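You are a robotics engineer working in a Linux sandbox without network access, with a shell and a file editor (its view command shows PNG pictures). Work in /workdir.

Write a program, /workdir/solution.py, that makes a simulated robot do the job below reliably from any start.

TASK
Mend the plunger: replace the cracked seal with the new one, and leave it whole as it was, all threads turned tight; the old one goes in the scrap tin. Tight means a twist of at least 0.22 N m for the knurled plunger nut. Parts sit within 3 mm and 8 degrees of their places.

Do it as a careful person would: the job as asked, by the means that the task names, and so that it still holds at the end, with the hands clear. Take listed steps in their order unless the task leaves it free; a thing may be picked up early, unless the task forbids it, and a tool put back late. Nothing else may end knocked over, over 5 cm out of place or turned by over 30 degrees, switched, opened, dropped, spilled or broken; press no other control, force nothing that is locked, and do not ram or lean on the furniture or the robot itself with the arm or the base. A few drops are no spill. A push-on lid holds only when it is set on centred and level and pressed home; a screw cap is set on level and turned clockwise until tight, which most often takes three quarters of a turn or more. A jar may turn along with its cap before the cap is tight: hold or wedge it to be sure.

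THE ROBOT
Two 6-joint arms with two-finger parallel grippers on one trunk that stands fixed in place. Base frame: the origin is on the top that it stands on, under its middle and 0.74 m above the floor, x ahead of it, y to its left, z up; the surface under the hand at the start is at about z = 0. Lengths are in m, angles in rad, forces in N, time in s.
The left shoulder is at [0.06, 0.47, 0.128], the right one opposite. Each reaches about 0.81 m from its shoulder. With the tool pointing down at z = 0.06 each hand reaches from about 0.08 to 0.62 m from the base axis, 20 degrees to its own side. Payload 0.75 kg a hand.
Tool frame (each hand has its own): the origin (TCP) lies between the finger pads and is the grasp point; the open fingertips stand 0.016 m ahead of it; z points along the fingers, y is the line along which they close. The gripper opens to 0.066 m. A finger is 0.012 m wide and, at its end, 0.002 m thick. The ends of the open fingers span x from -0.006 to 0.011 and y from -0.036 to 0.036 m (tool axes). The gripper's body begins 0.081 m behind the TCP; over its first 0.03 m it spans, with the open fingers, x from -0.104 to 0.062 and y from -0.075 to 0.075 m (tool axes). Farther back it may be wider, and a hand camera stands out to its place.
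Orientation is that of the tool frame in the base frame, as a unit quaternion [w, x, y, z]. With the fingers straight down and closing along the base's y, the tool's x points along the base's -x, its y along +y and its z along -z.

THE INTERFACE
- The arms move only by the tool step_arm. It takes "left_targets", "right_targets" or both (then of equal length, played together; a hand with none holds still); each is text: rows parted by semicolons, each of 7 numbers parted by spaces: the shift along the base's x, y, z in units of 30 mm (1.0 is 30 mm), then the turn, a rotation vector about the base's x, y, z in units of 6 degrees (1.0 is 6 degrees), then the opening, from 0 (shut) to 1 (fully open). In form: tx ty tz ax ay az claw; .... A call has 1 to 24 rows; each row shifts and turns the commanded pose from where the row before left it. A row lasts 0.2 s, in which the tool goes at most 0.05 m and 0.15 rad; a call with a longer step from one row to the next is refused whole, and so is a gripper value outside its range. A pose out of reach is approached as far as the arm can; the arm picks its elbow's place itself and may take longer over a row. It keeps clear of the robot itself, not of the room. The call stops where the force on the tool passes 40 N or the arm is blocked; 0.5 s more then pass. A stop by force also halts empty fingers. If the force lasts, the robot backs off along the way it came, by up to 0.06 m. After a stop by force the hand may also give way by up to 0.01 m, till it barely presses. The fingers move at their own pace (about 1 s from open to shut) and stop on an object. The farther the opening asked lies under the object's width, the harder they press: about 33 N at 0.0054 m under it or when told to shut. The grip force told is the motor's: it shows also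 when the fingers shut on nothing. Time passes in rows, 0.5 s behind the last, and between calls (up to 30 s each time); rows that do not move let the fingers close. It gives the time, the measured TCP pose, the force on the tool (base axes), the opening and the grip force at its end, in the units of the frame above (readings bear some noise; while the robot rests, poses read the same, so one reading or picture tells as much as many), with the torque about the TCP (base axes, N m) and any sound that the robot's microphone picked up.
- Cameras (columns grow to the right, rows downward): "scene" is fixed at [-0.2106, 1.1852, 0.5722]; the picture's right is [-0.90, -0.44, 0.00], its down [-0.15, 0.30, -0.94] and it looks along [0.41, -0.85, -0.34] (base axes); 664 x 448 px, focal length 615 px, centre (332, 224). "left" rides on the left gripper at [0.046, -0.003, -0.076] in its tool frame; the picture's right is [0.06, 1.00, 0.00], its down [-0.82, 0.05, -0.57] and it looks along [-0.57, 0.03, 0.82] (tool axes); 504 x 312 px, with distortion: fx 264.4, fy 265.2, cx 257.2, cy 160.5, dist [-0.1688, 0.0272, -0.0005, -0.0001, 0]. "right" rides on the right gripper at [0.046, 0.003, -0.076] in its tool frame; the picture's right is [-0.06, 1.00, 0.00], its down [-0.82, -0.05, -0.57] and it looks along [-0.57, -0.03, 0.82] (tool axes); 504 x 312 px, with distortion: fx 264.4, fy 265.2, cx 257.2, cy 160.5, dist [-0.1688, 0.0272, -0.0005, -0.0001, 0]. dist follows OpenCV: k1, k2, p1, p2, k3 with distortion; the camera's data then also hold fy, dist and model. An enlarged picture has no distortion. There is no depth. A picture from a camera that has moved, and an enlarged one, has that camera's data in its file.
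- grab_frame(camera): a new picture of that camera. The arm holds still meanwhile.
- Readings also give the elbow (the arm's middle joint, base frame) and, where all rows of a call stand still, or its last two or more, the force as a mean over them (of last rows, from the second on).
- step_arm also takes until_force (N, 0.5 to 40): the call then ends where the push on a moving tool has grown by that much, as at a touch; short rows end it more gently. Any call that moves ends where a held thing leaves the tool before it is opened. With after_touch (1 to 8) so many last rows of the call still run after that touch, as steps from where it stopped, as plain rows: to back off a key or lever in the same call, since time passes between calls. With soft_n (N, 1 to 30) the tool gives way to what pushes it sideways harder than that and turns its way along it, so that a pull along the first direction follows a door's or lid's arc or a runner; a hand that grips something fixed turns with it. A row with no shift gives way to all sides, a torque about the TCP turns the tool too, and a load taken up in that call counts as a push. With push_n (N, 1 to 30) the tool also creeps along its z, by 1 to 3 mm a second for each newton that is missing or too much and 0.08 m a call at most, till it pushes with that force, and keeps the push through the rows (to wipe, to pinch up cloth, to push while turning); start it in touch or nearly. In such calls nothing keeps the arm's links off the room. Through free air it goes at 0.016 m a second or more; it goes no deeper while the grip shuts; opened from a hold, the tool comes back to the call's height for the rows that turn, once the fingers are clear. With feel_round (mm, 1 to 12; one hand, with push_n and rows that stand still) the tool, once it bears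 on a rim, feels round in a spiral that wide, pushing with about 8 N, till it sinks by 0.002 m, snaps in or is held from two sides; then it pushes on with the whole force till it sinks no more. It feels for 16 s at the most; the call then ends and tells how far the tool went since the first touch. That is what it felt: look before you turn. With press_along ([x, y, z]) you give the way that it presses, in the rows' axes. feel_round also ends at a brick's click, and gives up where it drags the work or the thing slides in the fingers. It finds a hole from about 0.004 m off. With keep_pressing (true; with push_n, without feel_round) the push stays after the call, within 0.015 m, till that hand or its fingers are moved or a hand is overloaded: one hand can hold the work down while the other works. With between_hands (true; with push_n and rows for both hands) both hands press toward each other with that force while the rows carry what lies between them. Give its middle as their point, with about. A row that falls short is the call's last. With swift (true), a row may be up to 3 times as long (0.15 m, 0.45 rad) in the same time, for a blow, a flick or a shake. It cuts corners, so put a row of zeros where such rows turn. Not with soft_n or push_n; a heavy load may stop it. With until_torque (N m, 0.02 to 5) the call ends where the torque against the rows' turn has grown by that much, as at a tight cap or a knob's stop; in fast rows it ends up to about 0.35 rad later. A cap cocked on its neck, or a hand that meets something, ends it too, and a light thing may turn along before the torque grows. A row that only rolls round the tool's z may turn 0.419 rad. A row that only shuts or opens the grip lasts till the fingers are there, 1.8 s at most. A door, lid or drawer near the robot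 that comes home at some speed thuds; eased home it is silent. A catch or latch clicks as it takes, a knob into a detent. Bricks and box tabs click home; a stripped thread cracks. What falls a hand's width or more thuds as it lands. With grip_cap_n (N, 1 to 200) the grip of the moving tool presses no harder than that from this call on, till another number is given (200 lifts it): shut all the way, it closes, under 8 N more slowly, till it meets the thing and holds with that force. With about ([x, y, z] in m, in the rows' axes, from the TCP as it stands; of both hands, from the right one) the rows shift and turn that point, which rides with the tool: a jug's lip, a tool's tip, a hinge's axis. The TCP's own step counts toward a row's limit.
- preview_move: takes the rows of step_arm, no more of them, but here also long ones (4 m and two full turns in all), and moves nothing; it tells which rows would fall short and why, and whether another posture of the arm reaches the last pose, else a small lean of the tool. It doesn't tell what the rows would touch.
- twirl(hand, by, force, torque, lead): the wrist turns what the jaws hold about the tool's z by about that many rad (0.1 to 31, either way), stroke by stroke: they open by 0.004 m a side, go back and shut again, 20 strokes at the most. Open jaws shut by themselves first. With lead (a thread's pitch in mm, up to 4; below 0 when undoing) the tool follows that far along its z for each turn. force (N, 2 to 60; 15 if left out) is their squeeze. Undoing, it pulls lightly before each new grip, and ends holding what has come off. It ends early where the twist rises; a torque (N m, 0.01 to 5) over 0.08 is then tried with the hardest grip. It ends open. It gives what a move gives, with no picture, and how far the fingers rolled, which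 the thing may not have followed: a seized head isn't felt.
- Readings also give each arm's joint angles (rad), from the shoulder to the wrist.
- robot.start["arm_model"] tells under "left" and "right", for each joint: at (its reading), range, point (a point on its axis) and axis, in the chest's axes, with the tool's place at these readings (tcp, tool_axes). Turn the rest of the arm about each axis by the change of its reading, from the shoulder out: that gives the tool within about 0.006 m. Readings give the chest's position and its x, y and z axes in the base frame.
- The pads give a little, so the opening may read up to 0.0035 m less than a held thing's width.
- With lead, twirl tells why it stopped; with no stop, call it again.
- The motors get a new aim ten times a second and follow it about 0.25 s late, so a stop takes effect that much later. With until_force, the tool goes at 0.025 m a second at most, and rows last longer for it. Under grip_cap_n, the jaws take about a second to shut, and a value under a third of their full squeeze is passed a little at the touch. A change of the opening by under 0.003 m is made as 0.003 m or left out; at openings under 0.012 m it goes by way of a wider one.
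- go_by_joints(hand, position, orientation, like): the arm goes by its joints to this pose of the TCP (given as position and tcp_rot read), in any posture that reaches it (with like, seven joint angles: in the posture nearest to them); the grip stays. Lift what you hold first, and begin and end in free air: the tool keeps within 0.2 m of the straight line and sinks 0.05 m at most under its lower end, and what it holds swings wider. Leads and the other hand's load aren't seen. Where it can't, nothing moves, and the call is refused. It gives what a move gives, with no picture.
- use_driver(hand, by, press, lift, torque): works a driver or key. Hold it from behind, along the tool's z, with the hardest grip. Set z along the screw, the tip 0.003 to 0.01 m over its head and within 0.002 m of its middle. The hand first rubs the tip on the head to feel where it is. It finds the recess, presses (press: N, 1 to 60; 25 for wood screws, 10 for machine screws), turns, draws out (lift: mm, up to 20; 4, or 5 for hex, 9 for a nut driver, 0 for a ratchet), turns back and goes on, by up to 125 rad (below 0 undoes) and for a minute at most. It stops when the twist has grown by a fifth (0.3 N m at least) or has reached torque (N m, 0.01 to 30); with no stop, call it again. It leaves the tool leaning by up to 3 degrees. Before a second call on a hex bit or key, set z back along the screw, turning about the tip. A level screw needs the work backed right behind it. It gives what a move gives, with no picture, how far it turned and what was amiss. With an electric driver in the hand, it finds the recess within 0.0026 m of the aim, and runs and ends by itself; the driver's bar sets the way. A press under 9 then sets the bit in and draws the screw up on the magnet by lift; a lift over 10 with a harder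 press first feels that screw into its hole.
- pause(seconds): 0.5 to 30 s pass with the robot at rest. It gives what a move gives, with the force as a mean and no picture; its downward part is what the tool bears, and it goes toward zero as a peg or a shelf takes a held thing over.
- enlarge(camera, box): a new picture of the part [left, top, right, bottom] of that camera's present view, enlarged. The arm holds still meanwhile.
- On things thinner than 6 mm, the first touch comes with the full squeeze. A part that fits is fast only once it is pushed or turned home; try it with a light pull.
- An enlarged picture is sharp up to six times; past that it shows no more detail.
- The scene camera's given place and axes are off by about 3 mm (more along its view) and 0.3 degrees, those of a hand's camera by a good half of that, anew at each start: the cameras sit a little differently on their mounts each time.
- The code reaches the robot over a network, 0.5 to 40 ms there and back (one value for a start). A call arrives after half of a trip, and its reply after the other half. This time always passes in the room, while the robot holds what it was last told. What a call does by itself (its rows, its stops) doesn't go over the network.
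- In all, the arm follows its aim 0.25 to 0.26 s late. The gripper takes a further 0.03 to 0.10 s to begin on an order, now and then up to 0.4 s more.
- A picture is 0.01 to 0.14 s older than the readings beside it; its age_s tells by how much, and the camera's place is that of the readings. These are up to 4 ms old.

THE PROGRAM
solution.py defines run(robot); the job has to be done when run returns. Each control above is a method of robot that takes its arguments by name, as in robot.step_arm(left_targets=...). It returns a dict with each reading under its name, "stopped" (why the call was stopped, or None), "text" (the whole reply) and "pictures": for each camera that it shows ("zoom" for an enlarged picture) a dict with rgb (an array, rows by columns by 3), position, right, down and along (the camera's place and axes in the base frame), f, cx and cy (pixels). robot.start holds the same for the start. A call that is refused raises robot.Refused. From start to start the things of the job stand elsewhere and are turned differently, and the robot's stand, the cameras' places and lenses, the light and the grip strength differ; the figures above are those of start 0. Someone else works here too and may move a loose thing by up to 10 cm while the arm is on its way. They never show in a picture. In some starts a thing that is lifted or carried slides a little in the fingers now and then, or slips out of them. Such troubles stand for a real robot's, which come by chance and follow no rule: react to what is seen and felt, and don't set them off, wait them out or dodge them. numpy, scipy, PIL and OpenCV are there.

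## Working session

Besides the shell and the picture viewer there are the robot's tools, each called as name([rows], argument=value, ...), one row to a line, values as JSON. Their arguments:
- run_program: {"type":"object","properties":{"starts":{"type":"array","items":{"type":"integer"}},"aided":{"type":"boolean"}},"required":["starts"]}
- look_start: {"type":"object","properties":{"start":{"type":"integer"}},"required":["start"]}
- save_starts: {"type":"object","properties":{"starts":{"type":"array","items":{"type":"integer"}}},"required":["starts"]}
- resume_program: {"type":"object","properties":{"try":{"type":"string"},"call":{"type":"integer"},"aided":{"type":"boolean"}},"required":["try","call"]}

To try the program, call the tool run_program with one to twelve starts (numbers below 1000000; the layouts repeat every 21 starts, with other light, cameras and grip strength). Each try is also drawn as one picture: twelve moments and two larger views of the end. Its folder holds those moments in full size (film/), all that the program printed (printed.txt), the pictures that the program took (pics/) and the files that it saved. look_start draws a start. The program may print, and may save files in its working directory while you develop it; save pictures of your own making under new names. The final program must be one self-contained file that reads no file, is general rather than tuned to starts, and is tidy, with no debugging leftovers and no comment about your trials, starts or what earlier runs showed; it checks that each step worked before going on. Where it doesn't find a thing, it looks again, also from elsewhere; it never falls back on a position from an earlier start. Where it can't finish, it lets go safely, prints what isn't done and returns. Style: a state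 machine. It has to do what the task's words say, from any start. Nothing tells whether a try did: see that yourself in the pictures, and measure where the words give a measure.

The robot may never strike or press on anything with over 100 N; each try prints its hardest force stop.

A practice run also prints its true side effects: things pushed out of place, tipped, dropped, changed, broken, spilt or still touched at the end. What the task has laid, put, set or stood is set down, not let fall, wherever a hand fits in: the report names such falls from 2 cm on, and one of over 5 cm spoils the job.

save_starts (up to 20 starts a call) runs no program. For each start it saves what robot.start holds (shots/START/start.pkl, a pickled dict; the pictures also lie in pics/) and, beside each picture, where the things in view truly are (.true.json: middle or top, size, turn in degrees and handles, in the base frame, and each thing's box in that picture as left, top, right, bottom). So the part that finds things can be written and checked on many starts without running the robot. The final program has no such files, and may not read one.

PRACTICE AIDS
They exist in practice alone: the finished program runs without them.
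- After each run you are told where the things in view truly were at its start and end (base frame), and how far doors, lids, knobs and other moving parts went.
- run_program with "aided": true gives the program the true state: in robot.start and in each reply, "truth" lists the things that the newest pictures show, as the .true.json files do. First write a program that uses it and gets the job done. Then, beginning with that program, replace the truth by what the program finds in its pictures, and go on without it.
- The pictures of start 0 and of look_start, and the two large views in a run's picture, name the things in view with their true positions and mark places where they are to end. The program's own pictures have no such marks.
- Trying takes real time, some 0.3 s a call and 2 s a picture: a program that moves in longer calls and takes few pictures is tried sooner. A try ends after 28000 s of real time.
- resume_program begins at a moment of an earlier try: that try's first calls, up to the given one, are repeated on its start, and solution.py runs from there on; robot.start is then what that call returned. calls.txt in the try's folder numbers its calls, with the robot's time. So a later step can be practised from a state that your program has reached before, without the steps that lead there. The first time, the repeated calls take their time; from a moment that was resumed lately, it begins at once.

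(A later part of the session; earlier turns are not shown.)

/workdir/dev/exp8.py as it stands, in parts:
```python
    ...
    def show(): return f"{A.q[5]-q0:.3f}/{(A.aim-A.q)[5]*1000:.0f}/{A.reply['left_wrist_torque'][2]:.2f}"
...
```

run_program(starts=[12,13,7], aided=true)

```text
start 12: the program ran to its end; ended at 442 s after 394 calls; force stops 0; side effects: none; picture: runs/012_start12/film.png
truly, at the start (base frame, m): plunger stand middle [0.381, 0.123, 0.065], turned -97.0 degrees; seal middle [0.367, 0.441, 0.017], turned -112.0 degrees; brass spacer middle [0.381, 0.123, 0.073], turned -97.0 degrees; seal middle [0.381, 0.123, 0.094], turned -97.0 degrees; brass follower middle [0.381, 0.123, 0.102], turned -97.0 degrees; knurled plunger nut middle [0.381, 0.123, 0.123], turned -97.0 degrees; cracked seal middle [0.381, 0.123, 0.064], turned -97.0 degrees; scrap tin top [0.353, -0.104, 0.004], turned -84.0 degrees; scrap tin middle [0.353, -0.104, 0.018], turned -84.0 degrees; plunger parts board middle [0.333, 0.39, 0.008], turned -90.0 degrees; plunger leaflet middle [0.617, 0.125, 0.133], turned -89.0 degrees
truly, at the end (base frame, m): plunger stand middle [0.381, 0.123, 0.065], turned -97.0 degrees; seal middle [0.382, 0.123, 0.064], turned -112.0 degrees; brass spacer middle [0.381, 0.123, 0.073], turned -109.0 degrees; seal middle [0.381, 0.123, 0.094], turned -99.0 degrees; brass follower middle [0.381, 0.122, 0.102], turned -99.0 degrees; knurled plunger nut middle [0.381, 0.123, 0.123], turned 170.0 degrees; cracked seal middle [0.375, -0.097, 0.012], turned -99.0 degrees; scrap tin top [0.354, -0.108, 0.004], turned -84.0 degrees; plunger parts board middle [0.333, 0.39, 0.008], turned -90.0 degrees; brown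 shorts middle [0.311, -0.482, 0.032], its own corners (two of the hem, then the upper outer ends) [[0.268, -0.443, 0.001], [0.288, -0.55, 0.001], [0.316, -0.561, 0.023], [0.225, -0.45, 0.001]], the middle of its top edge [0.325, -0.562, 0.051], 21% lying open; scrap tin middle [0.354, -0.108, 0.018], turned -84.0 degrees
Done: the new seal is in, the nut is tight and the cracked seal lies in the tin.
cpu 9 looks 76

start 13: the program ran to its end; ended at 2236 s after 2687 calls; force stops 1, the hardest at 40 N; side effects: none; picture: runs/012_start13/film.png
truly, at the start (base frame, m): plunger stand middle [0.38, 0.04, 0.065], turned -76.0 degrees; seal middle [0.31, 0.233, 0.017], turned 32.0 degrees; brass spacer middle [0.38, 0.04, 0.073], turned -76.0 degrees; seal middle [0.38, 0.04, 0.094], turned -76.0 degrees; brass follower middle [0.38, 0.04, 0.102], turned -76.0 degrees; knurled plunger nut middle [0.38, 0.04, 0.123], turned -76.0 degrees; cracked seal middle [0.38, 0.04, 0.064], turned -76.0 degrees; scrap tin top [0.398, -0.151, 0.004], turned -95.0 degrees; scrap tin middle [0.398, -0.151, 0.018], turned -95.0 degrees; plunger parts board middle [0.333, 0.34, 0.008], turned -90.0 degrees; plunger leaflet middle [0.612, 0.082, 0.133], turned -90.0 degrees
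truly, at the end (base frame, m): plunger stand middle [0.372, 0.047, 0.065], turned -89.0 degrees; seal middle [0.372, 0.048, 0.064], turned 26.0 degrees; brass spacer middle [0.372, 0.047, 0.073], turned -89.0 degrees; seal middle [0.372, 0.047, 0.094], turned -79.0 degrees; brass follower middle [0.373, 0.048, 0.102], turned -82.0 degrees; knurled plunger nut middle [0.372, 0.047, 0.123], turned 147.0 degrees; cracked seal middle [0.155, -0.041, 0.008], turned -83.0 degrees; scrap tin top [0.398, -0.151, 0.004], turned -95.0 degrees; plunger leaflet middle [0.612, 0.082, 0.133], turned -90.0 degrees; scrap tin middle [0.398, -0.151, 0.018], turned -95.0 degrees; brown shorts middle [0.311, -0.532, 0.032], its own corners (two of the hem, then the upper outer ends) [[0.268, -0.493, 0.001], [0.288, -0.6, 0.001], [0.316, -0.611, 0.023], [0.225, -0.5, 0.001]], the middle of its top edge [0.324, -0.612, 0.051], 21% lying open; plunger parts board middle [0.333, 0.34, 0.008], turned -90.0 degrees
Setback in undo_nut: stopped in row 4 (left hand): the force on the tool passed its limit at 40 N (the readings are from after the stop); the commanded pose is now the measured one
Setback in tighten: the nut is not down on the follower
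Setback in tighten: the nut does not come tight
Setback in tighten: the nut does not come tight
Setback in tighten: the nut does not come tight
Setback in tighten: the nut does not come tight
Setback in tighten: the nut does not come tight
Setback in tighten: the nut does not come tight
Setback in tighten: the nut does not come tight
Setback in tighten: the nut does not come tight
Setback in tighten: the nut does not come tight
Setback in tighten: the nut does not come tight
Setback in tighten: the nut does not come tight
Setback in tighten: the nut does not come tight
Setback in tighten: the nut does not come tight
Not done: tighten the nut, put the cracked seal in the tin
cpu 48 looks 317

start 7: the program ran to its end; ended at 461 s after 417 calls; force stops 0; side effects: none; picture: runs/012_start7/film.png
truly, at the start (base frame, m): plunger stand middle [0.408, 0.081, 0.065], turned -74.0 degrees; seal middle [0.435, 0.417, 0.017], turned -175.0 degrees; brass spacer middle [0.408, 0.081, 0.073], turned -74.0 degrees; seal middle [0.408, 0.081, 0.094], turned -74.0 degrees; brass follower middle [0.408, 0.081, 0.102], turned -74.0 degrees; knurled plunger nut middle [0.408, 0.081, 0.123], turned -74.0 degrees; cracked seal middle [0.408, 0.081, 0.064], turned -74.0 degrees; scrap tin top [0.35, -0.104, 0.004], turned -76.0 degrees; scrap tin middle [0.35, -0.104, 0.018], turned -76.0 degrees; plunger leaflet middle [0.611, 0.118, 0.133], turned -91.0 degrees; plunger parts board middle [0.329, 0.389, 0.008], turned -91.0 degrees
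truly, at the end (base frame, m): plunger stand middle [0.409, 0.085, 0.065], turned -72.0 degrees; seal middle [0.409, 0.085, 0.064], turned -164.0 degrees; brass spacer middle [0.409, 0.085, 0.073], turned -71.0 degrees; seal middle [0.409, 0.085, 0.094], turned -71.0 degrees; brass follower middle [0.409, 0.085, 0.102], turned -72.0 degrees; knurled plunger nut middle [0.409, 0.085, 0.123], turned -94.0 degrees; cracked seal middle [0.362, -0.111, 0.012], turned -72.0 degrees; scrap tin top [0.35, -0.103, 0.004], turned -76.0 degrees; plunger leaflet middle [0.611, 0.118, 0.133], turned -91.0 degrees; brown shorts middle [0.311, -0.482, 0.032], its own corners (two of the hem, then the upper outer ends) [[0.268, -0.443, 0.001], [0.288, -0.55, 0.001], [0.316, -0.561, 0.023], [0.225, -0.45, 0.001]], the middle of its top edge [0.324, -0.562, 0.051], 21% lying open; scrap tin middle [0.35, -0.103, 0.018], turned -76.0 degrees; plunger parts board middle [0.329, 0.389, 0.008], turned -91.0 degrees
Done: the new seal is in, the nut is tight and the cracked seal lies in the tin.
cpu 8 looks 72
```

```bash
cd /workdir; cat runs/012_start12/out.txt | cut -c1-200
```

```text
[0 0s] SURVEY None
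[3 4s]    find_stand left [380.1 135.4] s0.86/730 [-0.6  0.3 -0. ] 1.6  stand[381, 123, 65]
[5 7s]    seek new seal [368.5 447.5   5. ] seal[367, 441, 17] seal[381, 123, 94] d seal[381, 123, 64]
[5 7s] UNDO_NUT None
[7 10s]    sight True s0.69/412 [381.5 122.7] rise 1.8 [-0.4  0.4 -0. ]  stand[381, 123, 65]
[9 11s]    sight True s0.85/381 [381.1 122.4] rise -0.0 [-0.2  0.4 -0.1]  stand[381, 123, 65]
[12 14s]    sight True s0.81/393 [381.  121.1] rise 0.3 [-0.4  0.5 -0. ]  stand[381, 123, 65]
[12 14s]    on_rod nut [ -0.1  -0.1 115.2] s0.91/149
[14 16s]    settle [-1.4 -0.  -0.2] -> [ 0.7 -0.1  0.5] True 1
[15 17s]    take nut [ 1.8  0.  13. ] 0.0328 33.1
[16 21s]    roll 2.79 T -0.04 [380.6 123.1 129.8]
[19 25s]    sight True s0.81/354 [380.8 121.5] rise 0.0 [-0.5  0.6 -0. ]  stand[381, 123, 65]
[19 25s]    on_rod nut [ -0.1  -0.1 116.7] s0.91/148
[20 26s]    settle [2.6 1.1 0.4] -> [-0.5  0.1  0.4] True 1
[21 27s]    take nut [-0.1  0.  13.1] 0.0329 33.2
[22 30s]    roll 2.79 T -0.03 [380.6 122.  131.1]
[25 35s]    sight True s0.79/370 [380.9 121.3] rise 0.2 [-0.5  0.6 -0. ]  stand[381, 123, 65]
[25 35s]    on_rod nut [ -0.1  -0.1 118.6] s0.92/148
[25 35s]    settle [-0.4 -0.2  0.3] -> [-0.4 -0.2  0.3] True 0
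[26 37s]    take nut [ 0.2  0.  13.4] 0.0331 33.3
[27 40s]    roll 2.78 T -0.02 [380.7 122.1 133. ]
[30 44s]    sight True s0.78/373 [380.9 121.3] rise 0.4 [-0.6  0.6 -0. ]  stand[381, 123, 65]
[30 44s]    on_rod nut [ -0.1  -0.1 120.4] s0.95/148
[30 44s]    settle [-0.6 -0.2  0.4] -> [-0.6 -0.2  0.4] True 0
[31 46s]    take nut [-0.5  0.  13.1] 0.0322 33.4
[32 49s]    roll 2.79 T -0.04 [381.1 121.3 134.8]
[35 54s]    sight True s0.77/378 [380.9 121.2] rise 0.4 [-0.6  0.7 -0. ]  stand[381, 123, 65]
[35 54s]    on_rod nut [ -0.1  -0.1 122.2] s0.93/148
[42 59s]    settle [-1.2  0.3  1.1] -> [-0.6 -0.2 -0.2] True 7
[43 60s]    take nut [-0.1  0.  13.6] 0.0328 32.8
[44 64s]    roll 2.78 T -0.04 [381.1 121.6 137.5]
[47 68s]    sight True s0.79/370 [381.  121.3] rise 0.3 [-0.6  0.5 -0. ]  stand[381, 123, 65]
[47 68s]    on_rod nut [ -0.1  -0.1 123.9] s0.95/148
[50 70s]    settle [-0.3  1.2  1.6] -> [-0.2 -0.5  0.2] True 3
[51 72s]    take nut [ 0.5  0.  14.9] 0.033 32.7
[52 75s]    roll 2.78 T -0.03 [380.8 122.1 140.7]
[55 79s]    sight True s0.80/361 [380.8 121.3] rise 0.4 [-0.6  0.5 -0. ]  stand[381, 123, 65]
[55 79s]    on_rod nut [ -0.1  -0.1 125.7] s0.91/148
[57 81s]    settle [ 0.5  0.6 -2.3] -> [ 0.5 -0.3 -1.1] True 2
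[58 82s]    take nut [ 0.8  0.  13.4] 0.0322 32.9
[59 85s]    roll 0.93 T -0.06 [381.2 122.1 140.2]
[62 88s]    sight True s0.81/361 [380.9 121.3] rise 0.3 [-0.5  0.5 -0. ]  stand[381, 123, 65]
[62 88s]    on_rod nut [ -0.1  -0.1 126.9] s0.93/148
[63 89s]    settle [0.1 0.1 2.6] -> [ 0.3 -0.7 -0. ] True 1
[64 90s]    take nut [ 0.7  0.  13.9] 0.0324 32.9
[65 94s]    roll 2.79 T -0.03 [380.5 122.3 141.9]
[67 95s]    hold [ 0.5  0.3 14.1] [-0.3 -0. ] s0.93/129 gap 0.0323
[67 95s]    sight True s0.73/394 [380.3 121.6] rise 0.1 [-0.5  0.7 -0. ] foot [  0.   -1.  137.8]  stand[381, 123, 65] er nut[381, 122, 146]
[69 97s]    roll 0.83 T 0.01 [380.8 121.1 160.9]
[69 97s] PUT_ASIDE nut
[69 97s]    spot [200. 160.   0.] 52
[71 100s]    hold [ 0.2  0.2 14.5] [0.3 0.1] s0.97/130 gap 0.0323
[72 102s]    release nut [199.4 158.    1.4] lead [ -2.1  24.8  11.   -2.  -16.    0.6]
[75 104s]    confirm nut True [200.1 157.3  -3.1] s0.86/164 er nut[200, 156, 8]
[75 104s] LIFT_OFF nut
[78 107s]    sight True s0.84/396 [381.5 122.5] rise 0.0 [-0.3  0.4 -0. ]  stand[381, 123, 65]
[78 107s]    on_rod follower [-0.1 -0.1 91.1] s0.88/105
[82 111s]    settle [-2.6 -0.   1. ] -> [ 0.5  0.1 -0.2] True 3
[83 112s]    take follower [ 2.2  0.  30.8] 0.0272 33.5
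[84 114s] PUT_ASIDE follower
[84 114s]    spot [244. 100.   0.] 52
[86 116s]    hold [ 3.   0.3 31.9] [ 0.5 -0.4] s0.93/126 gap 0.0272
[87 118s]    release follower [245.8  98.6  -0.3] lead [ -1.2  18.   15.6   3.1 -15.5  -2.4]
[90 120s]    confirm follower True [245.8  99.1   0.3] s0.85/180 llower[246, 99, 13]
[90 120s] LIFT_OFF follower
[93 123s]    sight True s0.79/239 [381.1 122.7] rise 0.3 [-0.4  0.3 -0. ]  stand[381, 123, 65]
[93 123s]    on_rod upper seal [-0.2 -0.4 86.2] s0.87/206
[96 126s]    settle [-2.5  3.3 -1.4] -> [-0.5  0.1  1.1] True 2
[97 128s]    take upper seal [ 3.4 -0.  19.1] 0.0498 32.7
[98 130s] PUT_ASIDE upper seal
[98 130s]    spot [152. 204.   0.] 50
[100 132s]    hold [ 3.6  0.2 19. ] [-0.2 -0.2] s0.86/230 gap 0.0498
[101 134s]    release upper seal [152.5 202.1  -0.6] lead [ 5.4 20.9  6.4  1.  -5.1  5.2]
[104 136s]    confirm upper seal True [152.5 202.4   0.1] s0.92/266 seal[367, 441, 17] seal[153, 202, 8] d seal[381, 123, 64]
[104 136s] LIFT_OFF upper seal
[107 140s]    sight True s0.71/360 [381.8 122.8] rise 0.2 [-0.4  0.3 -0. ]  stand[381, 123, 65]
[107 140s]    on_rod spacer [-0.5  0.1 61.4] s0.94/98
[110 143s]    settle [-3.8  1.2  4. ] -> [ 0.5 -0.7 -0.3] True 2
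[111 145s]    take spacer [ 0.3 -0.  32. ] 0.0397 32.5
[112 147s] PUT_ASIDE spacer
[112 147s]    spot [172.  96.   0.] 50
[114 150s]    hold [ 1.5  0.2 32.1] [1.1 0. ] s0.97/157 gap 0.0397
[115 152s]    release spacer [171.6  95.3   0.4] lead [ -1.5  25.1   8.5  -0.2 -13.4   2.7]
[118 154s]    confirm spacer True [171.6  95.6   0.4] s0.86/177 spacer[172, 95, 13]
[118 154s] LIFT_OFF spacer
[121 158s]    sight True s0.69/255 [381.8 122.6] rise 0.5 [-0.3  0.3 -0. ]  stand[381, 123, 65]
[121 158s]    on_rod cracked seal [-0.3  0.6 55.5] s0.88/190
[123 160s]    settle [-0.9  1.  -0.3] -> [ 0.  -0.2  0.7] True 1
[124 162s]    take cracked seal [ 1.6  0.  17.9] 0.0497 33.1
[125 164s] PUT_ASIDE cracked seal
[125 164s]    spot [172.   0.   0.] 50
[127 167s]    hold [ 2.3  0.2 17.2] [-0.1  0. ] s0.84/225 gap 0.0497
[128 169s]    release cracked seal [172.1   0.1  -0.5] lead [  2.2  25.    8.1  -6.  -14.5   3. ]
[131 171s]    confirm cracked seal True [172.    0.4  -0.2] s0.89/265 seal[367, 441, 17] seal[153, 202, 8] d seal[172, 0, 8]
[131 171s] FETCH new seal
[134 176s]    confirm new seal True [366.9 441.2   9.5] s0.88/268 seal[367, 441, 17] seal[153, 202, 8] d seal[172, 0, 8]
[136 178s]    settle [-2.7  0.6 -4.9] -> [0.6 0.3 0. ] True 1
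[137 179s]    take new seal [-0.9  0.  21. ] 0.0486 32.7
[139 181s]    hold [-0.2  0.  20.9] [1.4 0.1] s0.91/231 gap 0.0486
[139 181s] THREAD_ON new seal
[141 184s]    hold [-0.3  0.  20.9] [1.6 0.1] s0.89/231 gap 0.0486
[141 184s]    sight True s0.96/142 [381.  121.9] rise 0.6 [-0.3  0.3 -0. ] foot [  0.2   0.4 149. ]  stand[381, 123, 65] seal[381, 123, 157]t1 seal[153, 202, 8] d seal[172, 0, 8]
[149 190s]    settle [-2.4  2.5  0.5] -> [ 0.  -0.1 -1. ] True 7
[150 190s]    hold [-0.3  0.  20.9] [1.6 0. ] s0.90/231 gap 0.0486
[150 190s]    sight True s0.95/138 [380.6 122.6] rise 0.4 [-0.2  0.3 -0. ] foot [  0.6  -0.7 134.6]  stand[381, 123, 65] seal[381, 122, 142]t1 seal[153, 202, 8] d seal[172, 0, 8]
[156 195s]    settle [-0.4  0.5 -0.6] -> [0.2 0.2 0.2] True 6
[157 195s]    hold [-0.2  0.  20.9] [1.6 0.1] s0.88/231 gap 0.0486
[157 195s]    sight True s0.99/134 [381.1 122.7] rise 0.3 [-0.2  0.2 -0. ] foot [ -0.    0.2 133.9]  stand[381, 123, 65] seal[381, 123, 142] seal[153, 202, 8] d seal[172, 0, 8]
[158 196s]    slip_over True [  0.   -0.9 122.3] [-0.2 19.2  4.7  1.6 -0.4 -1.8]
[159 198s]    release new seal [381.  122.1  56.2] lead [  1.8  20.6  12.4  -0.4 -16.4   0.2]
[163 201s]    sight True s0.70/253 [381.3 122.4] rise 0.4 [-0.3  0.3 -0. ]  stand[381, 123, 65]
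[163 201s]    on_rod new seal [ 0.  -0.4 56.2] s0.88/181
[163 201s] FETCH spacer
[166 205s]    confirm spacer True [171.6  95.5  -0.1] s0.87/177 spacer[172, 95, 13]
[167 206s]    settle [-1.2 -0.1 -1. ] -> [-1.2 -0.1 -1. ] True 0
[168 208s]    take spacer [ 3.9 -0.  30.9] 0.0397 32.5
[170 209s]    hold [ 4.1  0.2 30.2] [ 0.3 -0.2] s0.94/158 gap 0.0397
[170 209s] THREAD_ON spacer
[172 212s]    hold [ 4.2  0.3 30. ] [-0.  -0.3] s0.93/158 gap 0.0397
[172 212s]    sight True s0.87/211 [381.4 121.9] rise 1.8 [-0.3  0.3 -0. ] foot [ -1.8   0.5 150.4]  stand[381, 123, 65] spacer[380, 123, 161]
[180 218s]    settle [-2.1  2.   0.1] -> [-0.6  0.7 -1.3] False 7
[181 218s]    hold [ 4.2  0.2 30. ] [ 0.2 -0.2] s0.92/158 gap 0.0397
[181 218s]    sight True s0.86/209 [381.  121.9] rise 1.7 [-0.3  0.3 -0. ] foot [  1.4  -0.6 135.2]  stand[381, 123, 65] spacer[383, 122, 146]t1
[188 223s]    settle [-1.3  0.4 -1.2] -> [-0.4 -1.  -0.2] False 7
[189 223s]    hold [ 4.2  0.2 30. ] [ 0.2 -0.3] s0.91/158 gap 0.0397
[189 223s]    sight True s0.86/195 [380.7 122. ] rise 1.9 [-0.3  0.3 -0. ] foot [  0.3   1.5 134.2]  stand[381, 123, 65] spacer[382, 124, 145]t1
[190 224s]    settle [-0.4 -1.4 -0.2] -> [-0.  -0.2  0.4] True 1
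[191 224s]    hold [ 4.2  0.2 30.1] [ 0.3 -0.2] s0.94/158 gap 0.0397
[191 224s]    sight True s0.88/188 [381.  121.9] rise 1.8 [-0.3  0.3 -0. ] foot [ -0.1   0.6 133.3]  stand[381, 123, 65] spacer[382, 123, 144]t1
[192 225s]    slip_over True [  2.4  -0.8 124.3] [ 5.7 14.2 12.2 -2.6 -2.3  7.3]
[193 227s]    release spacer [383.1 122.   62. ] lead [  1.2  28.4   4.8   2.4 -10.1   3. ]
[197 230s]    sight True s0.72/362 [381.  122.3] rise 1.2 [-0.4  0.4 -0. ]  stand[381, 123, 65]
[197 230s]    on_rod spacer [-0.6  0.  61.7] s0.91/103
[197 230s] FETCH upper seal
[200 234s]    confirm upper seal True [152.4 202.3  -0. ] s0.92/267 seal[381, 122, 64] seal[153, 202, 8] d seal[172, 0, 8]
[205 238s]    settle [-0.1  0.7 -2.6] -> [-0.5 -0.2 -0.9] True 4
[206 240s]    take upper seal [ 3.3  0.  20.2] 0.0498 32.9
[208 241s]    hold [ 2.9  0.2 18.9] [-0.  -0.2] s0.88/229 gap 0.0498
[208 241s] THREAD_ON upper seal
[210 244s]    hold [ 2.9  0.3 19.1] [-0.  -0.2] s0.91/229 gap 0.0498
[210 244s]    sight True s0.90/215 [381.5 122.4] rise 2.1 [-0.4  0.5 -0. ] foot [  0.    1.3 150.1]  stand[381, 123, 65] seal[381, 122, 64] seal[382, 124, 156]t1 d seal[172, 0, 8]
[214 247s]    settle [-1.3  2.7  0.6] -> [-0.   0.4  0. ] True 3
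[215 247s]    hold [ 3.   0.2 19.1] [-0.1 -0.2] s0.88/229 gap 0.0498
[215 247s]    sight True s0.90/192 [380.7 122.3] rise 1.9 [-0.2  0.5 -0. ] foot [  0.9   0.  133.7]  stand[381, 123, 65] seal[381, 122, 64] seal[382, 123, 140] d seal[172, 0, 8]
[216 248s]    settle [-1.   0.1  0.3] -> [ 0.  -0.3  0.3] True 1
[217 248s]    hold [ 3.   0.2 19. ] [-0.1 -0.2] s0.89/229 gap 0.0498
[217 248s]    sight True s0.91/183 [380.4 122.1] rise 2.0 [-0.1  0.6 -0.1] foot [  0.2   0.8 133.6]  stand[381, 123, 65] seal[381, 122, 64] seal[381, 123, 140] d seal[172, 0, 8]
[219 250s]    slip_over True [  0.2   0.8 118.5] [ 1.4 24.9 -4.3  1.8  3.1 -3.2]
[220 252s]    release upper seal [380.3 122.7  87.8] lead [-1.8 30.5  0.9  2.8 -0.7 -3.3]
[224 254s]    sight True s0.80/231 [381.2 122.4] rise 0.4 [-0.4  0.3 -0. ]  stand[381, 123, 65]
[224 254s]    on_rod upper seal [-0.6  0.2 86.3] s0.85/204
[224 254s] FETCH follower
[227 258s]    confirm follower True [245.9  98.8  -0.2] s0.88/179 llower[246, 99, 13]
[231 261s]    settle [-1.7  0.8  0.5] -> [0.2 0.3 0.4] True 3
[232 262s]    take follower [ 3.2 -0.  30.2] 0.0272 33.4
[234 263s]    hold [ 3.2  0.2 29.7] [-0.1 -0.1] s0.94/121 gap 0.0272
[234 263s] THREAD_ON follower
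[236 266s]    hold [ 3.3  0.2 29.5] [-0.2 -0.1] s0.96/120 gap 0.0272
[236 266s]    sight True s0.85/244 [380.6 123. ] rise 1.9 [-0.5  0.6 -0. ] foot [ -1.7  -1.6 148.9]  stand[381, 123, 65] llower[379, 122, 159]
[244 272s]    settle [-0.9  2.7 -2.5] -> [-1.3  1.6  2.3] False 7
[245 272s]    hold [ 3.2  0.1 29.6] [-0.2  0.2] s0.97/121 gap 0.0272
[245 272s]    sight True s0.82/240 [380.  123.2] rise 1.9 [-0.4  0.7 -0. ] foot [  1.9  -1.4 131. ]  stand[381, 123, 65] llower[382, 122, 142]
[249 275s]    settle [-2.   1.3  3. ] -> [ 0.3 -0.1 -0.3] True 4
[250 275s]    hold [ 3.3  0.2 29.6] [-0.2  0. ] s0.95/120 gap 0.0272
[250 275s]    sight True s0.80/234 [380.1 123.1] rise 1.6 [-0.4  0.8 -0. ] foot [ -0.6   0.7 134. ]  stand[381, 123, 65] llower[380, 124, 145]
[252 277s]    settle [ 0.3 -0.6 -0. ] -> [ 0.1 -0.1  0.6] True 2
[253 277s]    hold [ 3.3  0.2 29.6] [-0.2  0. ] s0.93/120 gap 0.0272
[253 277s]    sight True s0.81/235 [380.2 123.2] rise 1.6 [-0.3  0.8 -0. ] foot [ -0.3   0.3 133.4]  stand[381, 123, 65] llower[381, 124, 144]
[254 278s]    slip_over True [ -0.2  -0.5 121.6] [  5.2 -19.5   9.5  -8.3  -7.4   6.8]
[255 280s]    release follower [380.2 122.5  91.8] lead [ 1.3 28.8  5.4 -1.3 -3.5  0.6]
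[259 282s]    sight True s0.84/384 [380.3 123. ] rise 0.7 [-0.3  0.8 -0. ]  stand[381, 123, 65]
[259 282s]    on_rod follower [ 0.1 -0.1 91.5] s0.89/106
[259 282s] FETCH nut
[262 286s]    confirm nut True [199.2 156.6  -1.3] s0.86/163 er nut[200, 156, 8]
[264 288s]    settle [-0.3 -0.4 -2.6] -> [-0.3 -0.7 -0.2] True 1
[265 289s]    take nut [ 2.8 -0.  17.4] 0.0323 32.9
[267 290s]    hold [ 2.3  0.2 16.1] [ 0.7 -0.1] s0.96/130 gap 0.0323
[267 290s] THREAD_ON nut
[269 293s]    hold [ 2.5  0.2 15.8] [ 0.3 -0.1] s0.92/131 gap 0.0323
[269 293s]    sight True s0.83/315 [380.5 123. ] rise 1.6 [-0.2  0.8 -0. ] foot [ -3.1  -0.1 149.2]  stand[381, 123, 65] er nut[378, 123, 156]t1
[277 299s]    settle [-2.3  2.7  0.2] -> [ 0.3 -0.2 -0.8] True 7
[278 299s]    hold [ 2.6  0.2 15.8] [ 0.2 -0. ] s0.95/131 gap 0.0323
[278 299s]    sight True s0.87/308 [380.9 122.9] rise 1.2 [-0.3  0.6 -0. ] foot [ -0.5   1.  134.5]  stand[381, 123, 65] er nut[381, 124, 141]t1
[281 301s]    settle [ 0.6 -1.1 -0.5] -> [-0.1 -0.1  0.5] True 3
[282 301s]    hold [ 2.6  0.2 15.8] [ 0.3 -0. ] s0.96/131 gap 0.0323
[282 301s]    sight True s0.88/312 [380.9 122.8] rise 1.4 [-0.4  0.6 -0. ] foot [  0.3   0.4 133.3]  stand[381, 123, 65] er nut[382, 123, 140]t1
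[283 303s]    roll 2.78 T 0.02 [383.8 121.1 149.5]
[284 303s]    hold [ 2.6  0.2 15.9] [-0.1 -0.3] s0.92/131 gap 0.0323
[284 303s]    sight True s0.68/370 [380.4 121.5] rise -0.1 [-0.7  0.7 -0. ] foot [  4.   -3.6 132.2]  stand[381, 123, 65] er nut[385, 119, 140]
[288 306s]    settle [-4.   3.4 -0.1] -> [-0.  -0.3 -0.1] True 4
[290 311s]    roll -2.79 T 0.08 [378.8 123.4 140.1]
[291 311s]    hold [ 2.4  0.2 15.3] [-0.3  0. ] s0.92/130 gap 0.0323
[291 311s]    sight True s0.71/326 [380.8 121.5] rise 0.7 [-0.5  0.8 -0. ] foot [  0.   -0.4 125.7]  stand[381, 123, 65] er nut[381, 123, 133]
[291 311s]    start_nut True [  0.   -0.4 125.7]
[291 311s]    release nut [380.8 121.1 125.7] lead [ -1.9  20.7   2.9   1.1   0.  -13.7]
[292 312s] TIGHTEN nut
[295 316s]    sight True s0.69/390 [380.5 121.9] rise -0.0 [-0.6  0.7 -0. ]  stand[381, 123, 65]
[295 316s]    on_rod nut [ -0.1  -0.2 125.2] s0.88/147
[296 317s]    settle [ 1.9 -1.4  0.2] -> [-0.4 -0.   0.7] True 1
[297 318s]    take nut [-0.   0.  12.8] 0.033 33.1
[299 322s]    roll -2.79 T 0.01 [381.5 122.1 136.6]
[299 322s]    release nut [381.7 121.9 123.8] lead [  1.8  19.9   2.    2.   -0.6 -12.7]
[303 328s]    sight True s0.69/398 [380.2 121.9] rise 0.3 [-0.6  0.7 -0. ]  stand[381, 123, 65]
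[303 328s]    on_rod nut [ -0.1  -0.1 123.4] s0.91/148
[306 330s]    settle [1.3 0.6 2.4] -> [-0.5  0.5  0.9] True 3
[307 331s]    take nut [-0.9  0.  12.7] 0.0331 33.2
[309 335s]    roll -2.79 T 0.0 [381.5 121.8 134.6]
[309 335s]    release nut [380.8 122.2 121.8] lead [ -0.2   8.5  10.    0.3  -9.6 -17.3]
[313 340s]    sight True s0.68/412 [380.6 121.6] rise 0.3 [-0.5  0.8 -0. ]  stand[381, 123, 65]
[313 340s]    on_rod nut [ -0.2  -0.  121.5] s0.92/149
[318 344s]    settle [-1.9  1.7  1.6] -> [ 0.1 -0.   1.1] True 5
[319 345s]    take nut [ 0.9  0.  12.8] 0.0322 33.1
[321 352s]    roll -2.79 T 0.07 [380.6 122.4 132.8]
[321 352s]    release nut [381.4 122.  120.1] lead [  1.8 -12.    1.9  -3.    1.5  -9.3]
[325 357s]    sight True s0.70/407 [380.6 121.7] rise 0.1 [-0.6  0.7 -0. ]  stand[381, 123, 65]
[325 357s]    on_rod nut [ -0.2  -0.1 119.7] s0.89/148
[325 357s]    settle [-0.3  0.1 -0.9] -> [-0.3  0.1 -0.9] True 0
[326 358s]    take nut [ 0.6  0.  14.5] 0.033 33.7
[328 362s]    roll -2.79 T 0.07 [380.8 122.5 133. ]
[328 362s]    release nut [381.4 122.2 118.5] lead [  1.8  -9.    3.9  -3.   -1.5 -16.3]
[332 368s]    sight True s0.71/404 [380.5 121.6] rise 0.1 [-0.7  0.8  0. ]  stand[381, 123, 65]
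[332 368s]    on_rod nut [ -0.2  -0.1 117.9] s0.89/148
[334 369s]    settle [-0.2  0.4 -2.2] -> [ 0.2 -0.7 -0.3] True 2
[335 370s]    take nut [ 1.5  0.  13.7] 0.033 32.5
[337 375s]    roll -2.79 T 0.06 [379.9 123.  129.8]
[337 375s]    release nut [381.2 122.4 116. ] lead [  1.8  16.9   4.8  -3.   -4.5 -13.3]
[341 380s]    sight True s0.70/400 [380.6 121.7] rise 0.2 [-0.7  0.7 -0. ]  stand[381, 123, 65]
[341 380s]    on_rod nut [ -0.1  -0.1 116.2] s0.90/147
[341 380s]    settle [ 0.6 -0.5  0.8] -> [ 0.6 -0.5  0.8] True 0
[342 382s]    take nut [ 1.7  0.  12.2] 0.0322 32.7
[344 388s]   !! ['stopped in row 21 (left hand): the torque grew by the amount asked; the commanded pose is now the measured one']
[344 388s]    roll -1.61 T -0.38 [380.  121.8 127.1]
[344 388s]    release nut [381.4 122.9 115. ] lead [-2.2 22.4  5.5 -1.4  0.2 -2.3]
[348 392s]    sight True s0.88/343 [381. 123.] rise 0.3 [-0.2  0.4 -0.1]  stand[381, 123, 65]
[348 392s]    on_rod nut [ -0.1   0.  115. ] s0.91/148
[352 395s]    settle [ 2.  -0.5 -2.7] -> [ 0.2 -0.2  0.6] True 4
[353 396s]    take nut [-0.4  0.  12.8] 0.033 32.8
[355 397s]    roll 0.82 T 0.45 [380.7 122.1 127.7]
[356 398s]    roll 0.77 T 0.32 [380.8 122.1 127.4]
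[357 399s]    roll 0.72 T 0.32 [381.3 122.1 126.9]
[358 400s]    roll 0.67 T 0.3 [381.2 122.  126.7]
[359 400s]    roll 0.62 T 0.19 [381.1 122.1 126.5]
[360 401s]    roll 0.57 T 0.15 [381.2 122.  126. ]
[361 402s]    roll 0.52 T 0.02 [381.1 122.1 125.8]
[362 403s]    roll 0.49 T 0.15 [381.  122.1 125.7]
[363 404s]    roll 0.45 T 0.31 [380.9 122.1 125.6]
[364 404s]    roll 0.41 T 0.38 [380.9 122.1 125. ]
[365 405s]    roll 0.38 T 0.59 [380.8 122.2 124.9]
[366 406s]    roll 0.4 T -0.26 [380.8 122.2 124.8]
[366 406s]    pull_tight True
[366 406s]    release nut [381.2 122.1 112. ] lead [-1.2 21.  -7.2  0.9 10.5 24.8]
[370 409s]    sight True s0.80/373 [381.  122.5] rise 0.8 [-0.4  0.3 -0.1]  stand[381, 123, 65]
[370 409s]    on_rod nut [ -0.1  -0.  114.9] s0.91/148
[370 409s] FETCH cracked seal
[373 415s]    find_stand right [375.6 133.4] s0.86/772 [2.5 0.5 0.3] 1.3  stand[381, 123, 65]
[376 419s]    confirm cracked seal True [170.6   6.1   0.9] s0.91/267 seal[382, 123, 64] seal[381, 123, 94] d seal[172, 0, 8]
[377 421s]    settle [0.9 0.4 1. ] -> [0.9 0.4 1. ] True 0
[378 422s]    take cracked seal [ 0.4  0.  16.1] 0.0496 32.5
[380 424s]    hold [ 1.1 -0.  15.9] [ 0.4 -0.3] s0.88/214 gap 0.0496
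[380 424s] PUT_IN_TIN cracked seal
[382 426s]    hold [ 1.1 -0.1 16.2] [ 0.5 -0.2] s0.87/220 gap 0.0496
[384 428s]    hold [ 1.  -0.1 16.2] [ 0.5 -0.2] s0.87/218 gap 0.0496
[386 429s]    hold [ 0.9 -0.1 16.4] [ 0.7 -0.1] s0.83/220 gap 0.0496
[388 432s]    hold [ 0.9 -0.1 16.3] [ 0.6 -0.1] s0.84/220 gap 0.0496
[388 432s]    find_tin [373. -91.   0.] ap tin[353, -104, 18]
[390 436s]    release cracked seal [374.3 -89.5   4.3] lead [-2.2 25.3 11.5 -5.6 -9.  -2.4]
[393 439s]    confirm cracked seal True [374.5 -93.2   5.7] s0.87/267 seal[382, 123, 64] seal[381, 123, 94] d seal[375, -97, 12]
[393 439s] FINISH cracked seal
```

View /workdir/runs/012_start12/film.png

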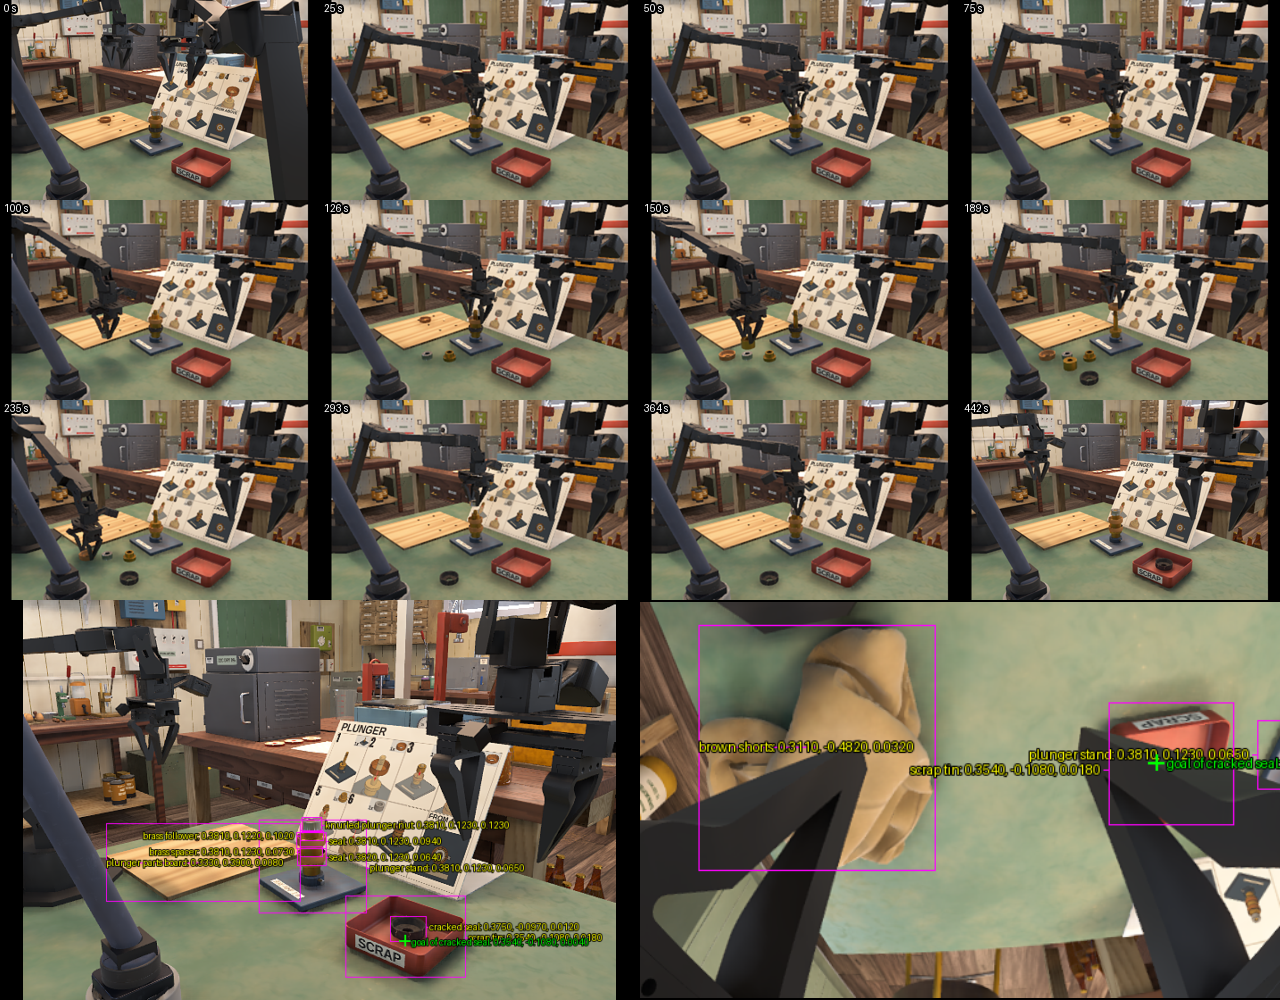

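```bash
cd /workdir; grep -n "SETBACK\|^\[[0-9]* [0-9]*s\] [A-Z]" runs/012_start13/out.txt | cut -c1-150 | head -50; sed -n 1,75p runs/012_start13/out.txt | cut -c1-160
```

```text
1:[0 0s] SURVEY None
4:[5 6s] UNDO_NUT None
7:[8 12s] SETBACK Setback('stopped in row 4 (left hand): the force on the tool passed its limit at 40 N (the readings are from after the stop); the co
8:[8 12s] RECOVER nut
13:[19 24s] UNDO_NUT nut
58:[84 112s] PUT_ASIDE nut
63:[90 118s] LIFT_OFF nut
68:[98 127s] PUT_ASIDE follower
73:[104 133s] LIFT_OFF follower
78:[115 146s] PUT_ASIDE upper seal
83:[121 152s] LIFT_OFF upper seal
88:[129 163s] PUT_ASIDE spacer
93:[135 170s] LIFT_OFF spacer
98:[144 182s] PUT_ASIDE cracked seal
103:[150 188s] FETCH new seal
108:[157 196s] THREAD_ON new seal
127:[190 221s] FETCH spacer
132:[197 228s] THREAD_ON spacer
142:[213 243s] FETCH upper seal
147:[221 252s] THREAD_ON upper seal
157:[235 265s] FETCH follower
162:[242 272s] THREAD_ON follower
178:[269 293s] LIFT_OFF follower
183:[278 301s] THREAD_ON follower
193:[291 311s] LIFT_OFF follower
198:[300 319s] THREAD_ON follower
208:[316 330s] LIFT_OFF follower
213:[324 338s] THREAD_ON follower
223:[335 346s] FETCH nut
228:[343 354s] THREAD_ON nut
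249:[375 381s] TIGHTEN nut
305:[460 480s] SETBACK Setback('the nut is not down on the follower')
306:[460 480s] RECOVER nut
309:[467 486s] TIGHTEN nut
423:[634 616s] SETBACK Setback('the nut does not come tight')
424:[634 616s] RECOVER nut
427:[641 622s] TIGHTEN nut
541:[819 759s] SETBACK Setback('the nut does not come tight')
542:[819 759s] RECOVER nut
545:[826 765s] TIGHTEN nut
659:[970 877s] SETBACK Setback('the nut does not come tight')
660:[970 877s] RECOVER nut
663:[977 883s] TIGHTEN nut
777:[1124 997s] SETBACK Setback('the nut does not come tight')
778:[1124 997s] RECOVER nut
781:[1131 1003s] TIGHTEN nut
895:[1296 1130s] SETBACK Setback('the nut does not come tight')
896:[1296 1130s] RECOVER nut
899:[1303 1136s] TIGHTEN nut
1013:[1449 1252s] SETBACK Setback('the nut does not come tight')
[0 0s] SURVEY None
[3 3s]    find_stand left [392.7  43.3] s0.86/769 [ 2.9 -2.2  0.1] 2.3  stand[380, 40, 65]
[5 6s]    seek new seal [313. 236.   5.] seal[310, 233, 17] seal[380, 40, 94] d seal[380, 40, 64]
[5 6s] UNDO_NUT None
[7 10s]    sight False s0.49/305 [392.7  43.3] rise 2.3 [ 2.9 -2.2  0.1]  stand[380, 40, 65]
[8 12s]   !! ['stopped in row 4 (left hand): the force on the tool passed its limit at 40 N (the readings are from after the stop); the commanded pose is now th
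[8 12s] SETBACK Setback('stopped in row 4 (left hand): the force on the tool passed its limit at 40 N (the readings are from after the stop); the commanded pose
[8 12s] RECOVER nut
[15 19s]    sight False s0.34/453 [392.7  43.3] rise 2.3 [ 2.9 -2.2  0.1]  stand[370, 51, 65]
[17 22s]    find_stand left [377.   54.8] s0.90/768 [ 3.3 -2.3  0. ] 1.1  stand[370, 51, 65]
[19 24s]    sight True s0.87/364 [375.3  54.3] rise 0.7 [ 3.5 -2.5  0. ]  stand[370, 51, 65]
[19 24s]    on_rod nut [ -0.   0. 115.] s0.93/148
[19 24s] UNDO_NUT nut
[21 25s]    sight True s0.86/367 [375.7  53.8] rise 0.4 [ 3.3 -2.4  0. ]  stand[370, 51, 65]
[24 29s]    sight True s0.87/413 [375.3  53.4] rise 1.2 [ 3.2 -2.1  0. ]  stand[370, 51, 65]
[24 29s]    on_rod nut [  0.1  -0.1 115.4] s0.93/148
[29 33s]    settle [-1.8  0.2 -4. ] -> [ 0.   0.  -0.3] True 4
[30 34s]    take nut [-0.7  0.  14.1] 0.0324 32.7
[31 38s]    roll 2.78 T -0.07 [375.9  53.8 131. ]
[34 42s]    sight True s0.86/374 [375.6  53.8] rise 1.4 [ 3.1 -2.1  0. ]  stand[370, 51, 65]
[34 42s]    on_rod nut [  0.1  -0.1 116.9] s0.91/148
[36 43s]    settle [ 0.   1.5 -2.3] -> [ 0.  -0.2 -0.5] True 2
[37 44s]    take nut [-0.5  0.  13.8] 0.033 33.0
[38 48s]    roll 2.78 T -0.05 [375.9  53.9 131.8]
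[41 52s]    sight True s0.87/369 [375.5  54. ] rise 0.9 [ 3.1 -2.2  0. ]  stand[370, 51, 65]
[41 52s]    on_rod nut [  0.1  -0.1 118.7] s0.92/142
[43 54s]    settle [-0.4  1.8  4.8] -> [-0.4 -0.1 -0.2] True 2
[44 55s]    take nut [-0.1  0.  13.9] 0.0324 32.8
[45 58s]    roll 2.78 T -0.05 [375.7  54.3 134.6]
[48 62s]    sight True s0.86/368 [375.4  53.8] rise 1.3 [ 3. -2.  0.]  stand[370, 51, 65]
[48 62s]    on_rod nut [  0.1  -0.1 120.4] s0.92/148
[49 63s]    settle [-0.1  1.  -2.9] -> [ 0.3 -0.7 -0.6] True 1
[50 64s]    take nut [ 0.8  0.  13.6] 0.033 32.9
[51 68s]    roll 2.78 T -0.07 [375.7  54.8 135.3]
[54 72s]    sight True s0.87/373 [375.6  53.9] rise 1.1 [ 3.2 -2.1  0. ]  stand[370, 51, 65]
[54 72s]    on_rod nut [  0.   -0.1 122.2] s0.95/148
[56 74s]    settle [-0.   0.4  2. ] -> [0.4 0.4 0.3] True 2
[57 75s]    take nut [-1.  0. 15.] 0.033 32.9
[58 78s]    roll 2.78 T -0.01 [376.2  53.2 138.9]
[61 83s]    sight True s0.88/373 [375.4  53.8] rise 1.3 [ 3.1 -2.1  0. ]  stand[370, 51, 65]
[61 83s]    on_rod nut [  0.   -0.2 124. ] s0.93/148
[64 85s]    settle [-0.4  1.  -2.2] -> [-0.2 -0.6  0.8] True 3
[65 86s]    take nut [ 0.8  0.  12.2] 0.0321 33.0
[66 90s]    roll 2.79 T -0.06 [375.6  55.  137.7]
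[69 94s]    sight True s0.88/373 [375.6  53.8] rise 0.7 [ 3.2 -2.1  0. ]  stand[370, 51, 65]
[69 94s]    on_rod nut [  0.   -0.2 125.8] s0.95/148
[71 95s]    settle [ 0.2 -0.5  4.6] -> [-0.4 -0.7  0.9] True 2
[72 96s]    take nut [-0.1  0.  13.5] 0.033 32.8
[73 99s]    roll 0.64 T -0.06 [375.5  54.6 140.4]
[76 102s]    sight True s0.88/371 [375.6  53.9] rise 1.6 [ 3.1 -2.1  0. ]  stand[370, 51, 65]
[76 102s]    on_rod nut [  0.   -0.2 127. ] s0.94/148
[78 104s]    settle [ 0.1  0.8 -2.4] -> [0.1 0.1 0.7] True 2
[79 105s]    take nut [-0.6  0.  12.7] 0.0324 33.1
[80 108s]    roll 2.78 T -0.02 [375.9  53.8 139.8]
[82 109s]    hold [-0.7  0.2 12.2] [-0.1  0. ] s0.96/127 gap 0.0321
[82 109s]    sight True s0.88/374 [375.4  53.4] rise 0.6 [ 3.2 -2.3  0. ] foot [ -0.3   0.4 136.8]  stand[370, 51, 65] er nut[369, 51, 145]t1
[84 112s]    roll 0.93 T 0.05 [375.7  53.7 159.7]
[84 112s] PUT_ASIDE nut
[84 112s]    spot [204.  92.   0.] 52
[86 114s]    hold [-0.8  0.2 12.2] [-0.1  0.1] s0.98/127 gap 0.0321
[87 116s]    release nut [203.6  92.1   3. ] lead [ -2.7  30.2   6.9   5.6 -14.8  -1.7]
[90 118s]    confirm nut True [204.9  90.8  -2. ] s0.89/164 er nut[196, 86, 8] mb nut[146, 104, -379]
[90 118s] LIFT_OFF nut
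[93 121s]    sight True s0.90/355 [376.   53.8] rise 0.5 [ 3.4 -2.4  0. ]  stand[370, 51, 65]
[93 121s]    on_rod follower [-0.  -0.2 90.8] s0.95/93
[96 124s]    settle [-1.5 -0.1  1.2] -> [-0.3  0.8  0.8] True 2
[97 125s]    take follower [ 4.5 -0.  30. ] 0.027 33.0
[98 127s] PUT_ASIDE follower
[98 127s]    spot [228. 156.   0.] 50
[100 129s]    hold [ 4.9  0.2 31. ] [-0.1 -0.3] s0.95/126 gap 0.027
[101 131s]    release follower [228.1 155.6   0. ] lead [-2.  23.7  7.1 -0.2 -9.3 -1.4]
[104 133s]    confirm follower True [228.7 155.2   0.6] s0.91/174 llower[221, 150, 13]
[104 133s] LIFT_OFF follower
[107 137s]    sight True s0.86/203 [376.6  54. ] rise 2.4 [ 3.3 -2.1  0. ]  stand[370, 51, 65]
[107 137s]    on_rod upper seal [-0.9 -0.1 87.9] s0.87/218
```

```bash
cd /workdir; head -12 runs/012_start13/calls.txt | cut -c1-900; ls runs/012_start13 | head; cat > /tmp/show.py <<'EOF'
import pickle,sys,cv2,numpy as np
d=sys.argv[1]; L=pickle.load(open(f'/workdir/runs/{d}/log.pkl','rb'))
want=[int(a) for a in sys.argv[2:]]
tiles=[]
for e in L:
    c=int(e['tag'].split()[-1])
    if c not in want or 'pic' not in e: continue
    im=cv2.imdecode(e['pic']['jpg'],1)[...,::-1].copy()
    s=640/im.shape[1]; im=cv2.resize(im,None,fx=s,fy=s)
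    cols=[(0,255,0),(255,255,0),(0,255,255),(255,0,255)]
    for i,f in enumerate(e['fits']):
        for p,ok in zip(f['px'],f['found']):
            cv2.circle(im,(int((p[0]+.5)*s),int((p[1]+.5)*s)),1,cols[i%4] if ok else (0,0,255),-1)
    cv2.putText(im,e['tag']+' '+' '.join(f"{f['who']}{f['support']:.2f}" for f in e['fits']),(4,14),0,0.45,(255,255,255),1)
    tiles.append(cv2.resize(im,(640,396)))
if len(tiles)%2 and len(tiles)>1: tiles.append(tiles[0]*0)
im=tiles[0] if len(tiles)==1 else np.vstack([np.hstack(tiles[i:i+2]) for i in range(0,len(tiles),2)])
cv2.imwrite('/tmp/show.png',im)
EOF
python3 /tmp/show.py 012_start13 3 7 15 19
```

```text
1 1.8 s go_by_joints
2 3.1 s go_by_joints
3 3.1 s grab_frame
4 6.0 s step_arm
5 6.0 s grab_frame
6 10.2 s step_arm
7 10.3 s enlarge
8 11.7 s step_arm
9 13.2 s pause
10 13.9 s step_arm
11 15.5 s step_arm
12 16.4 s step_arm
calls.txt
ck.pkl
film
film.png
log.pkl
out.txt
pics
printed.txt
solution.py
start.pkl
```

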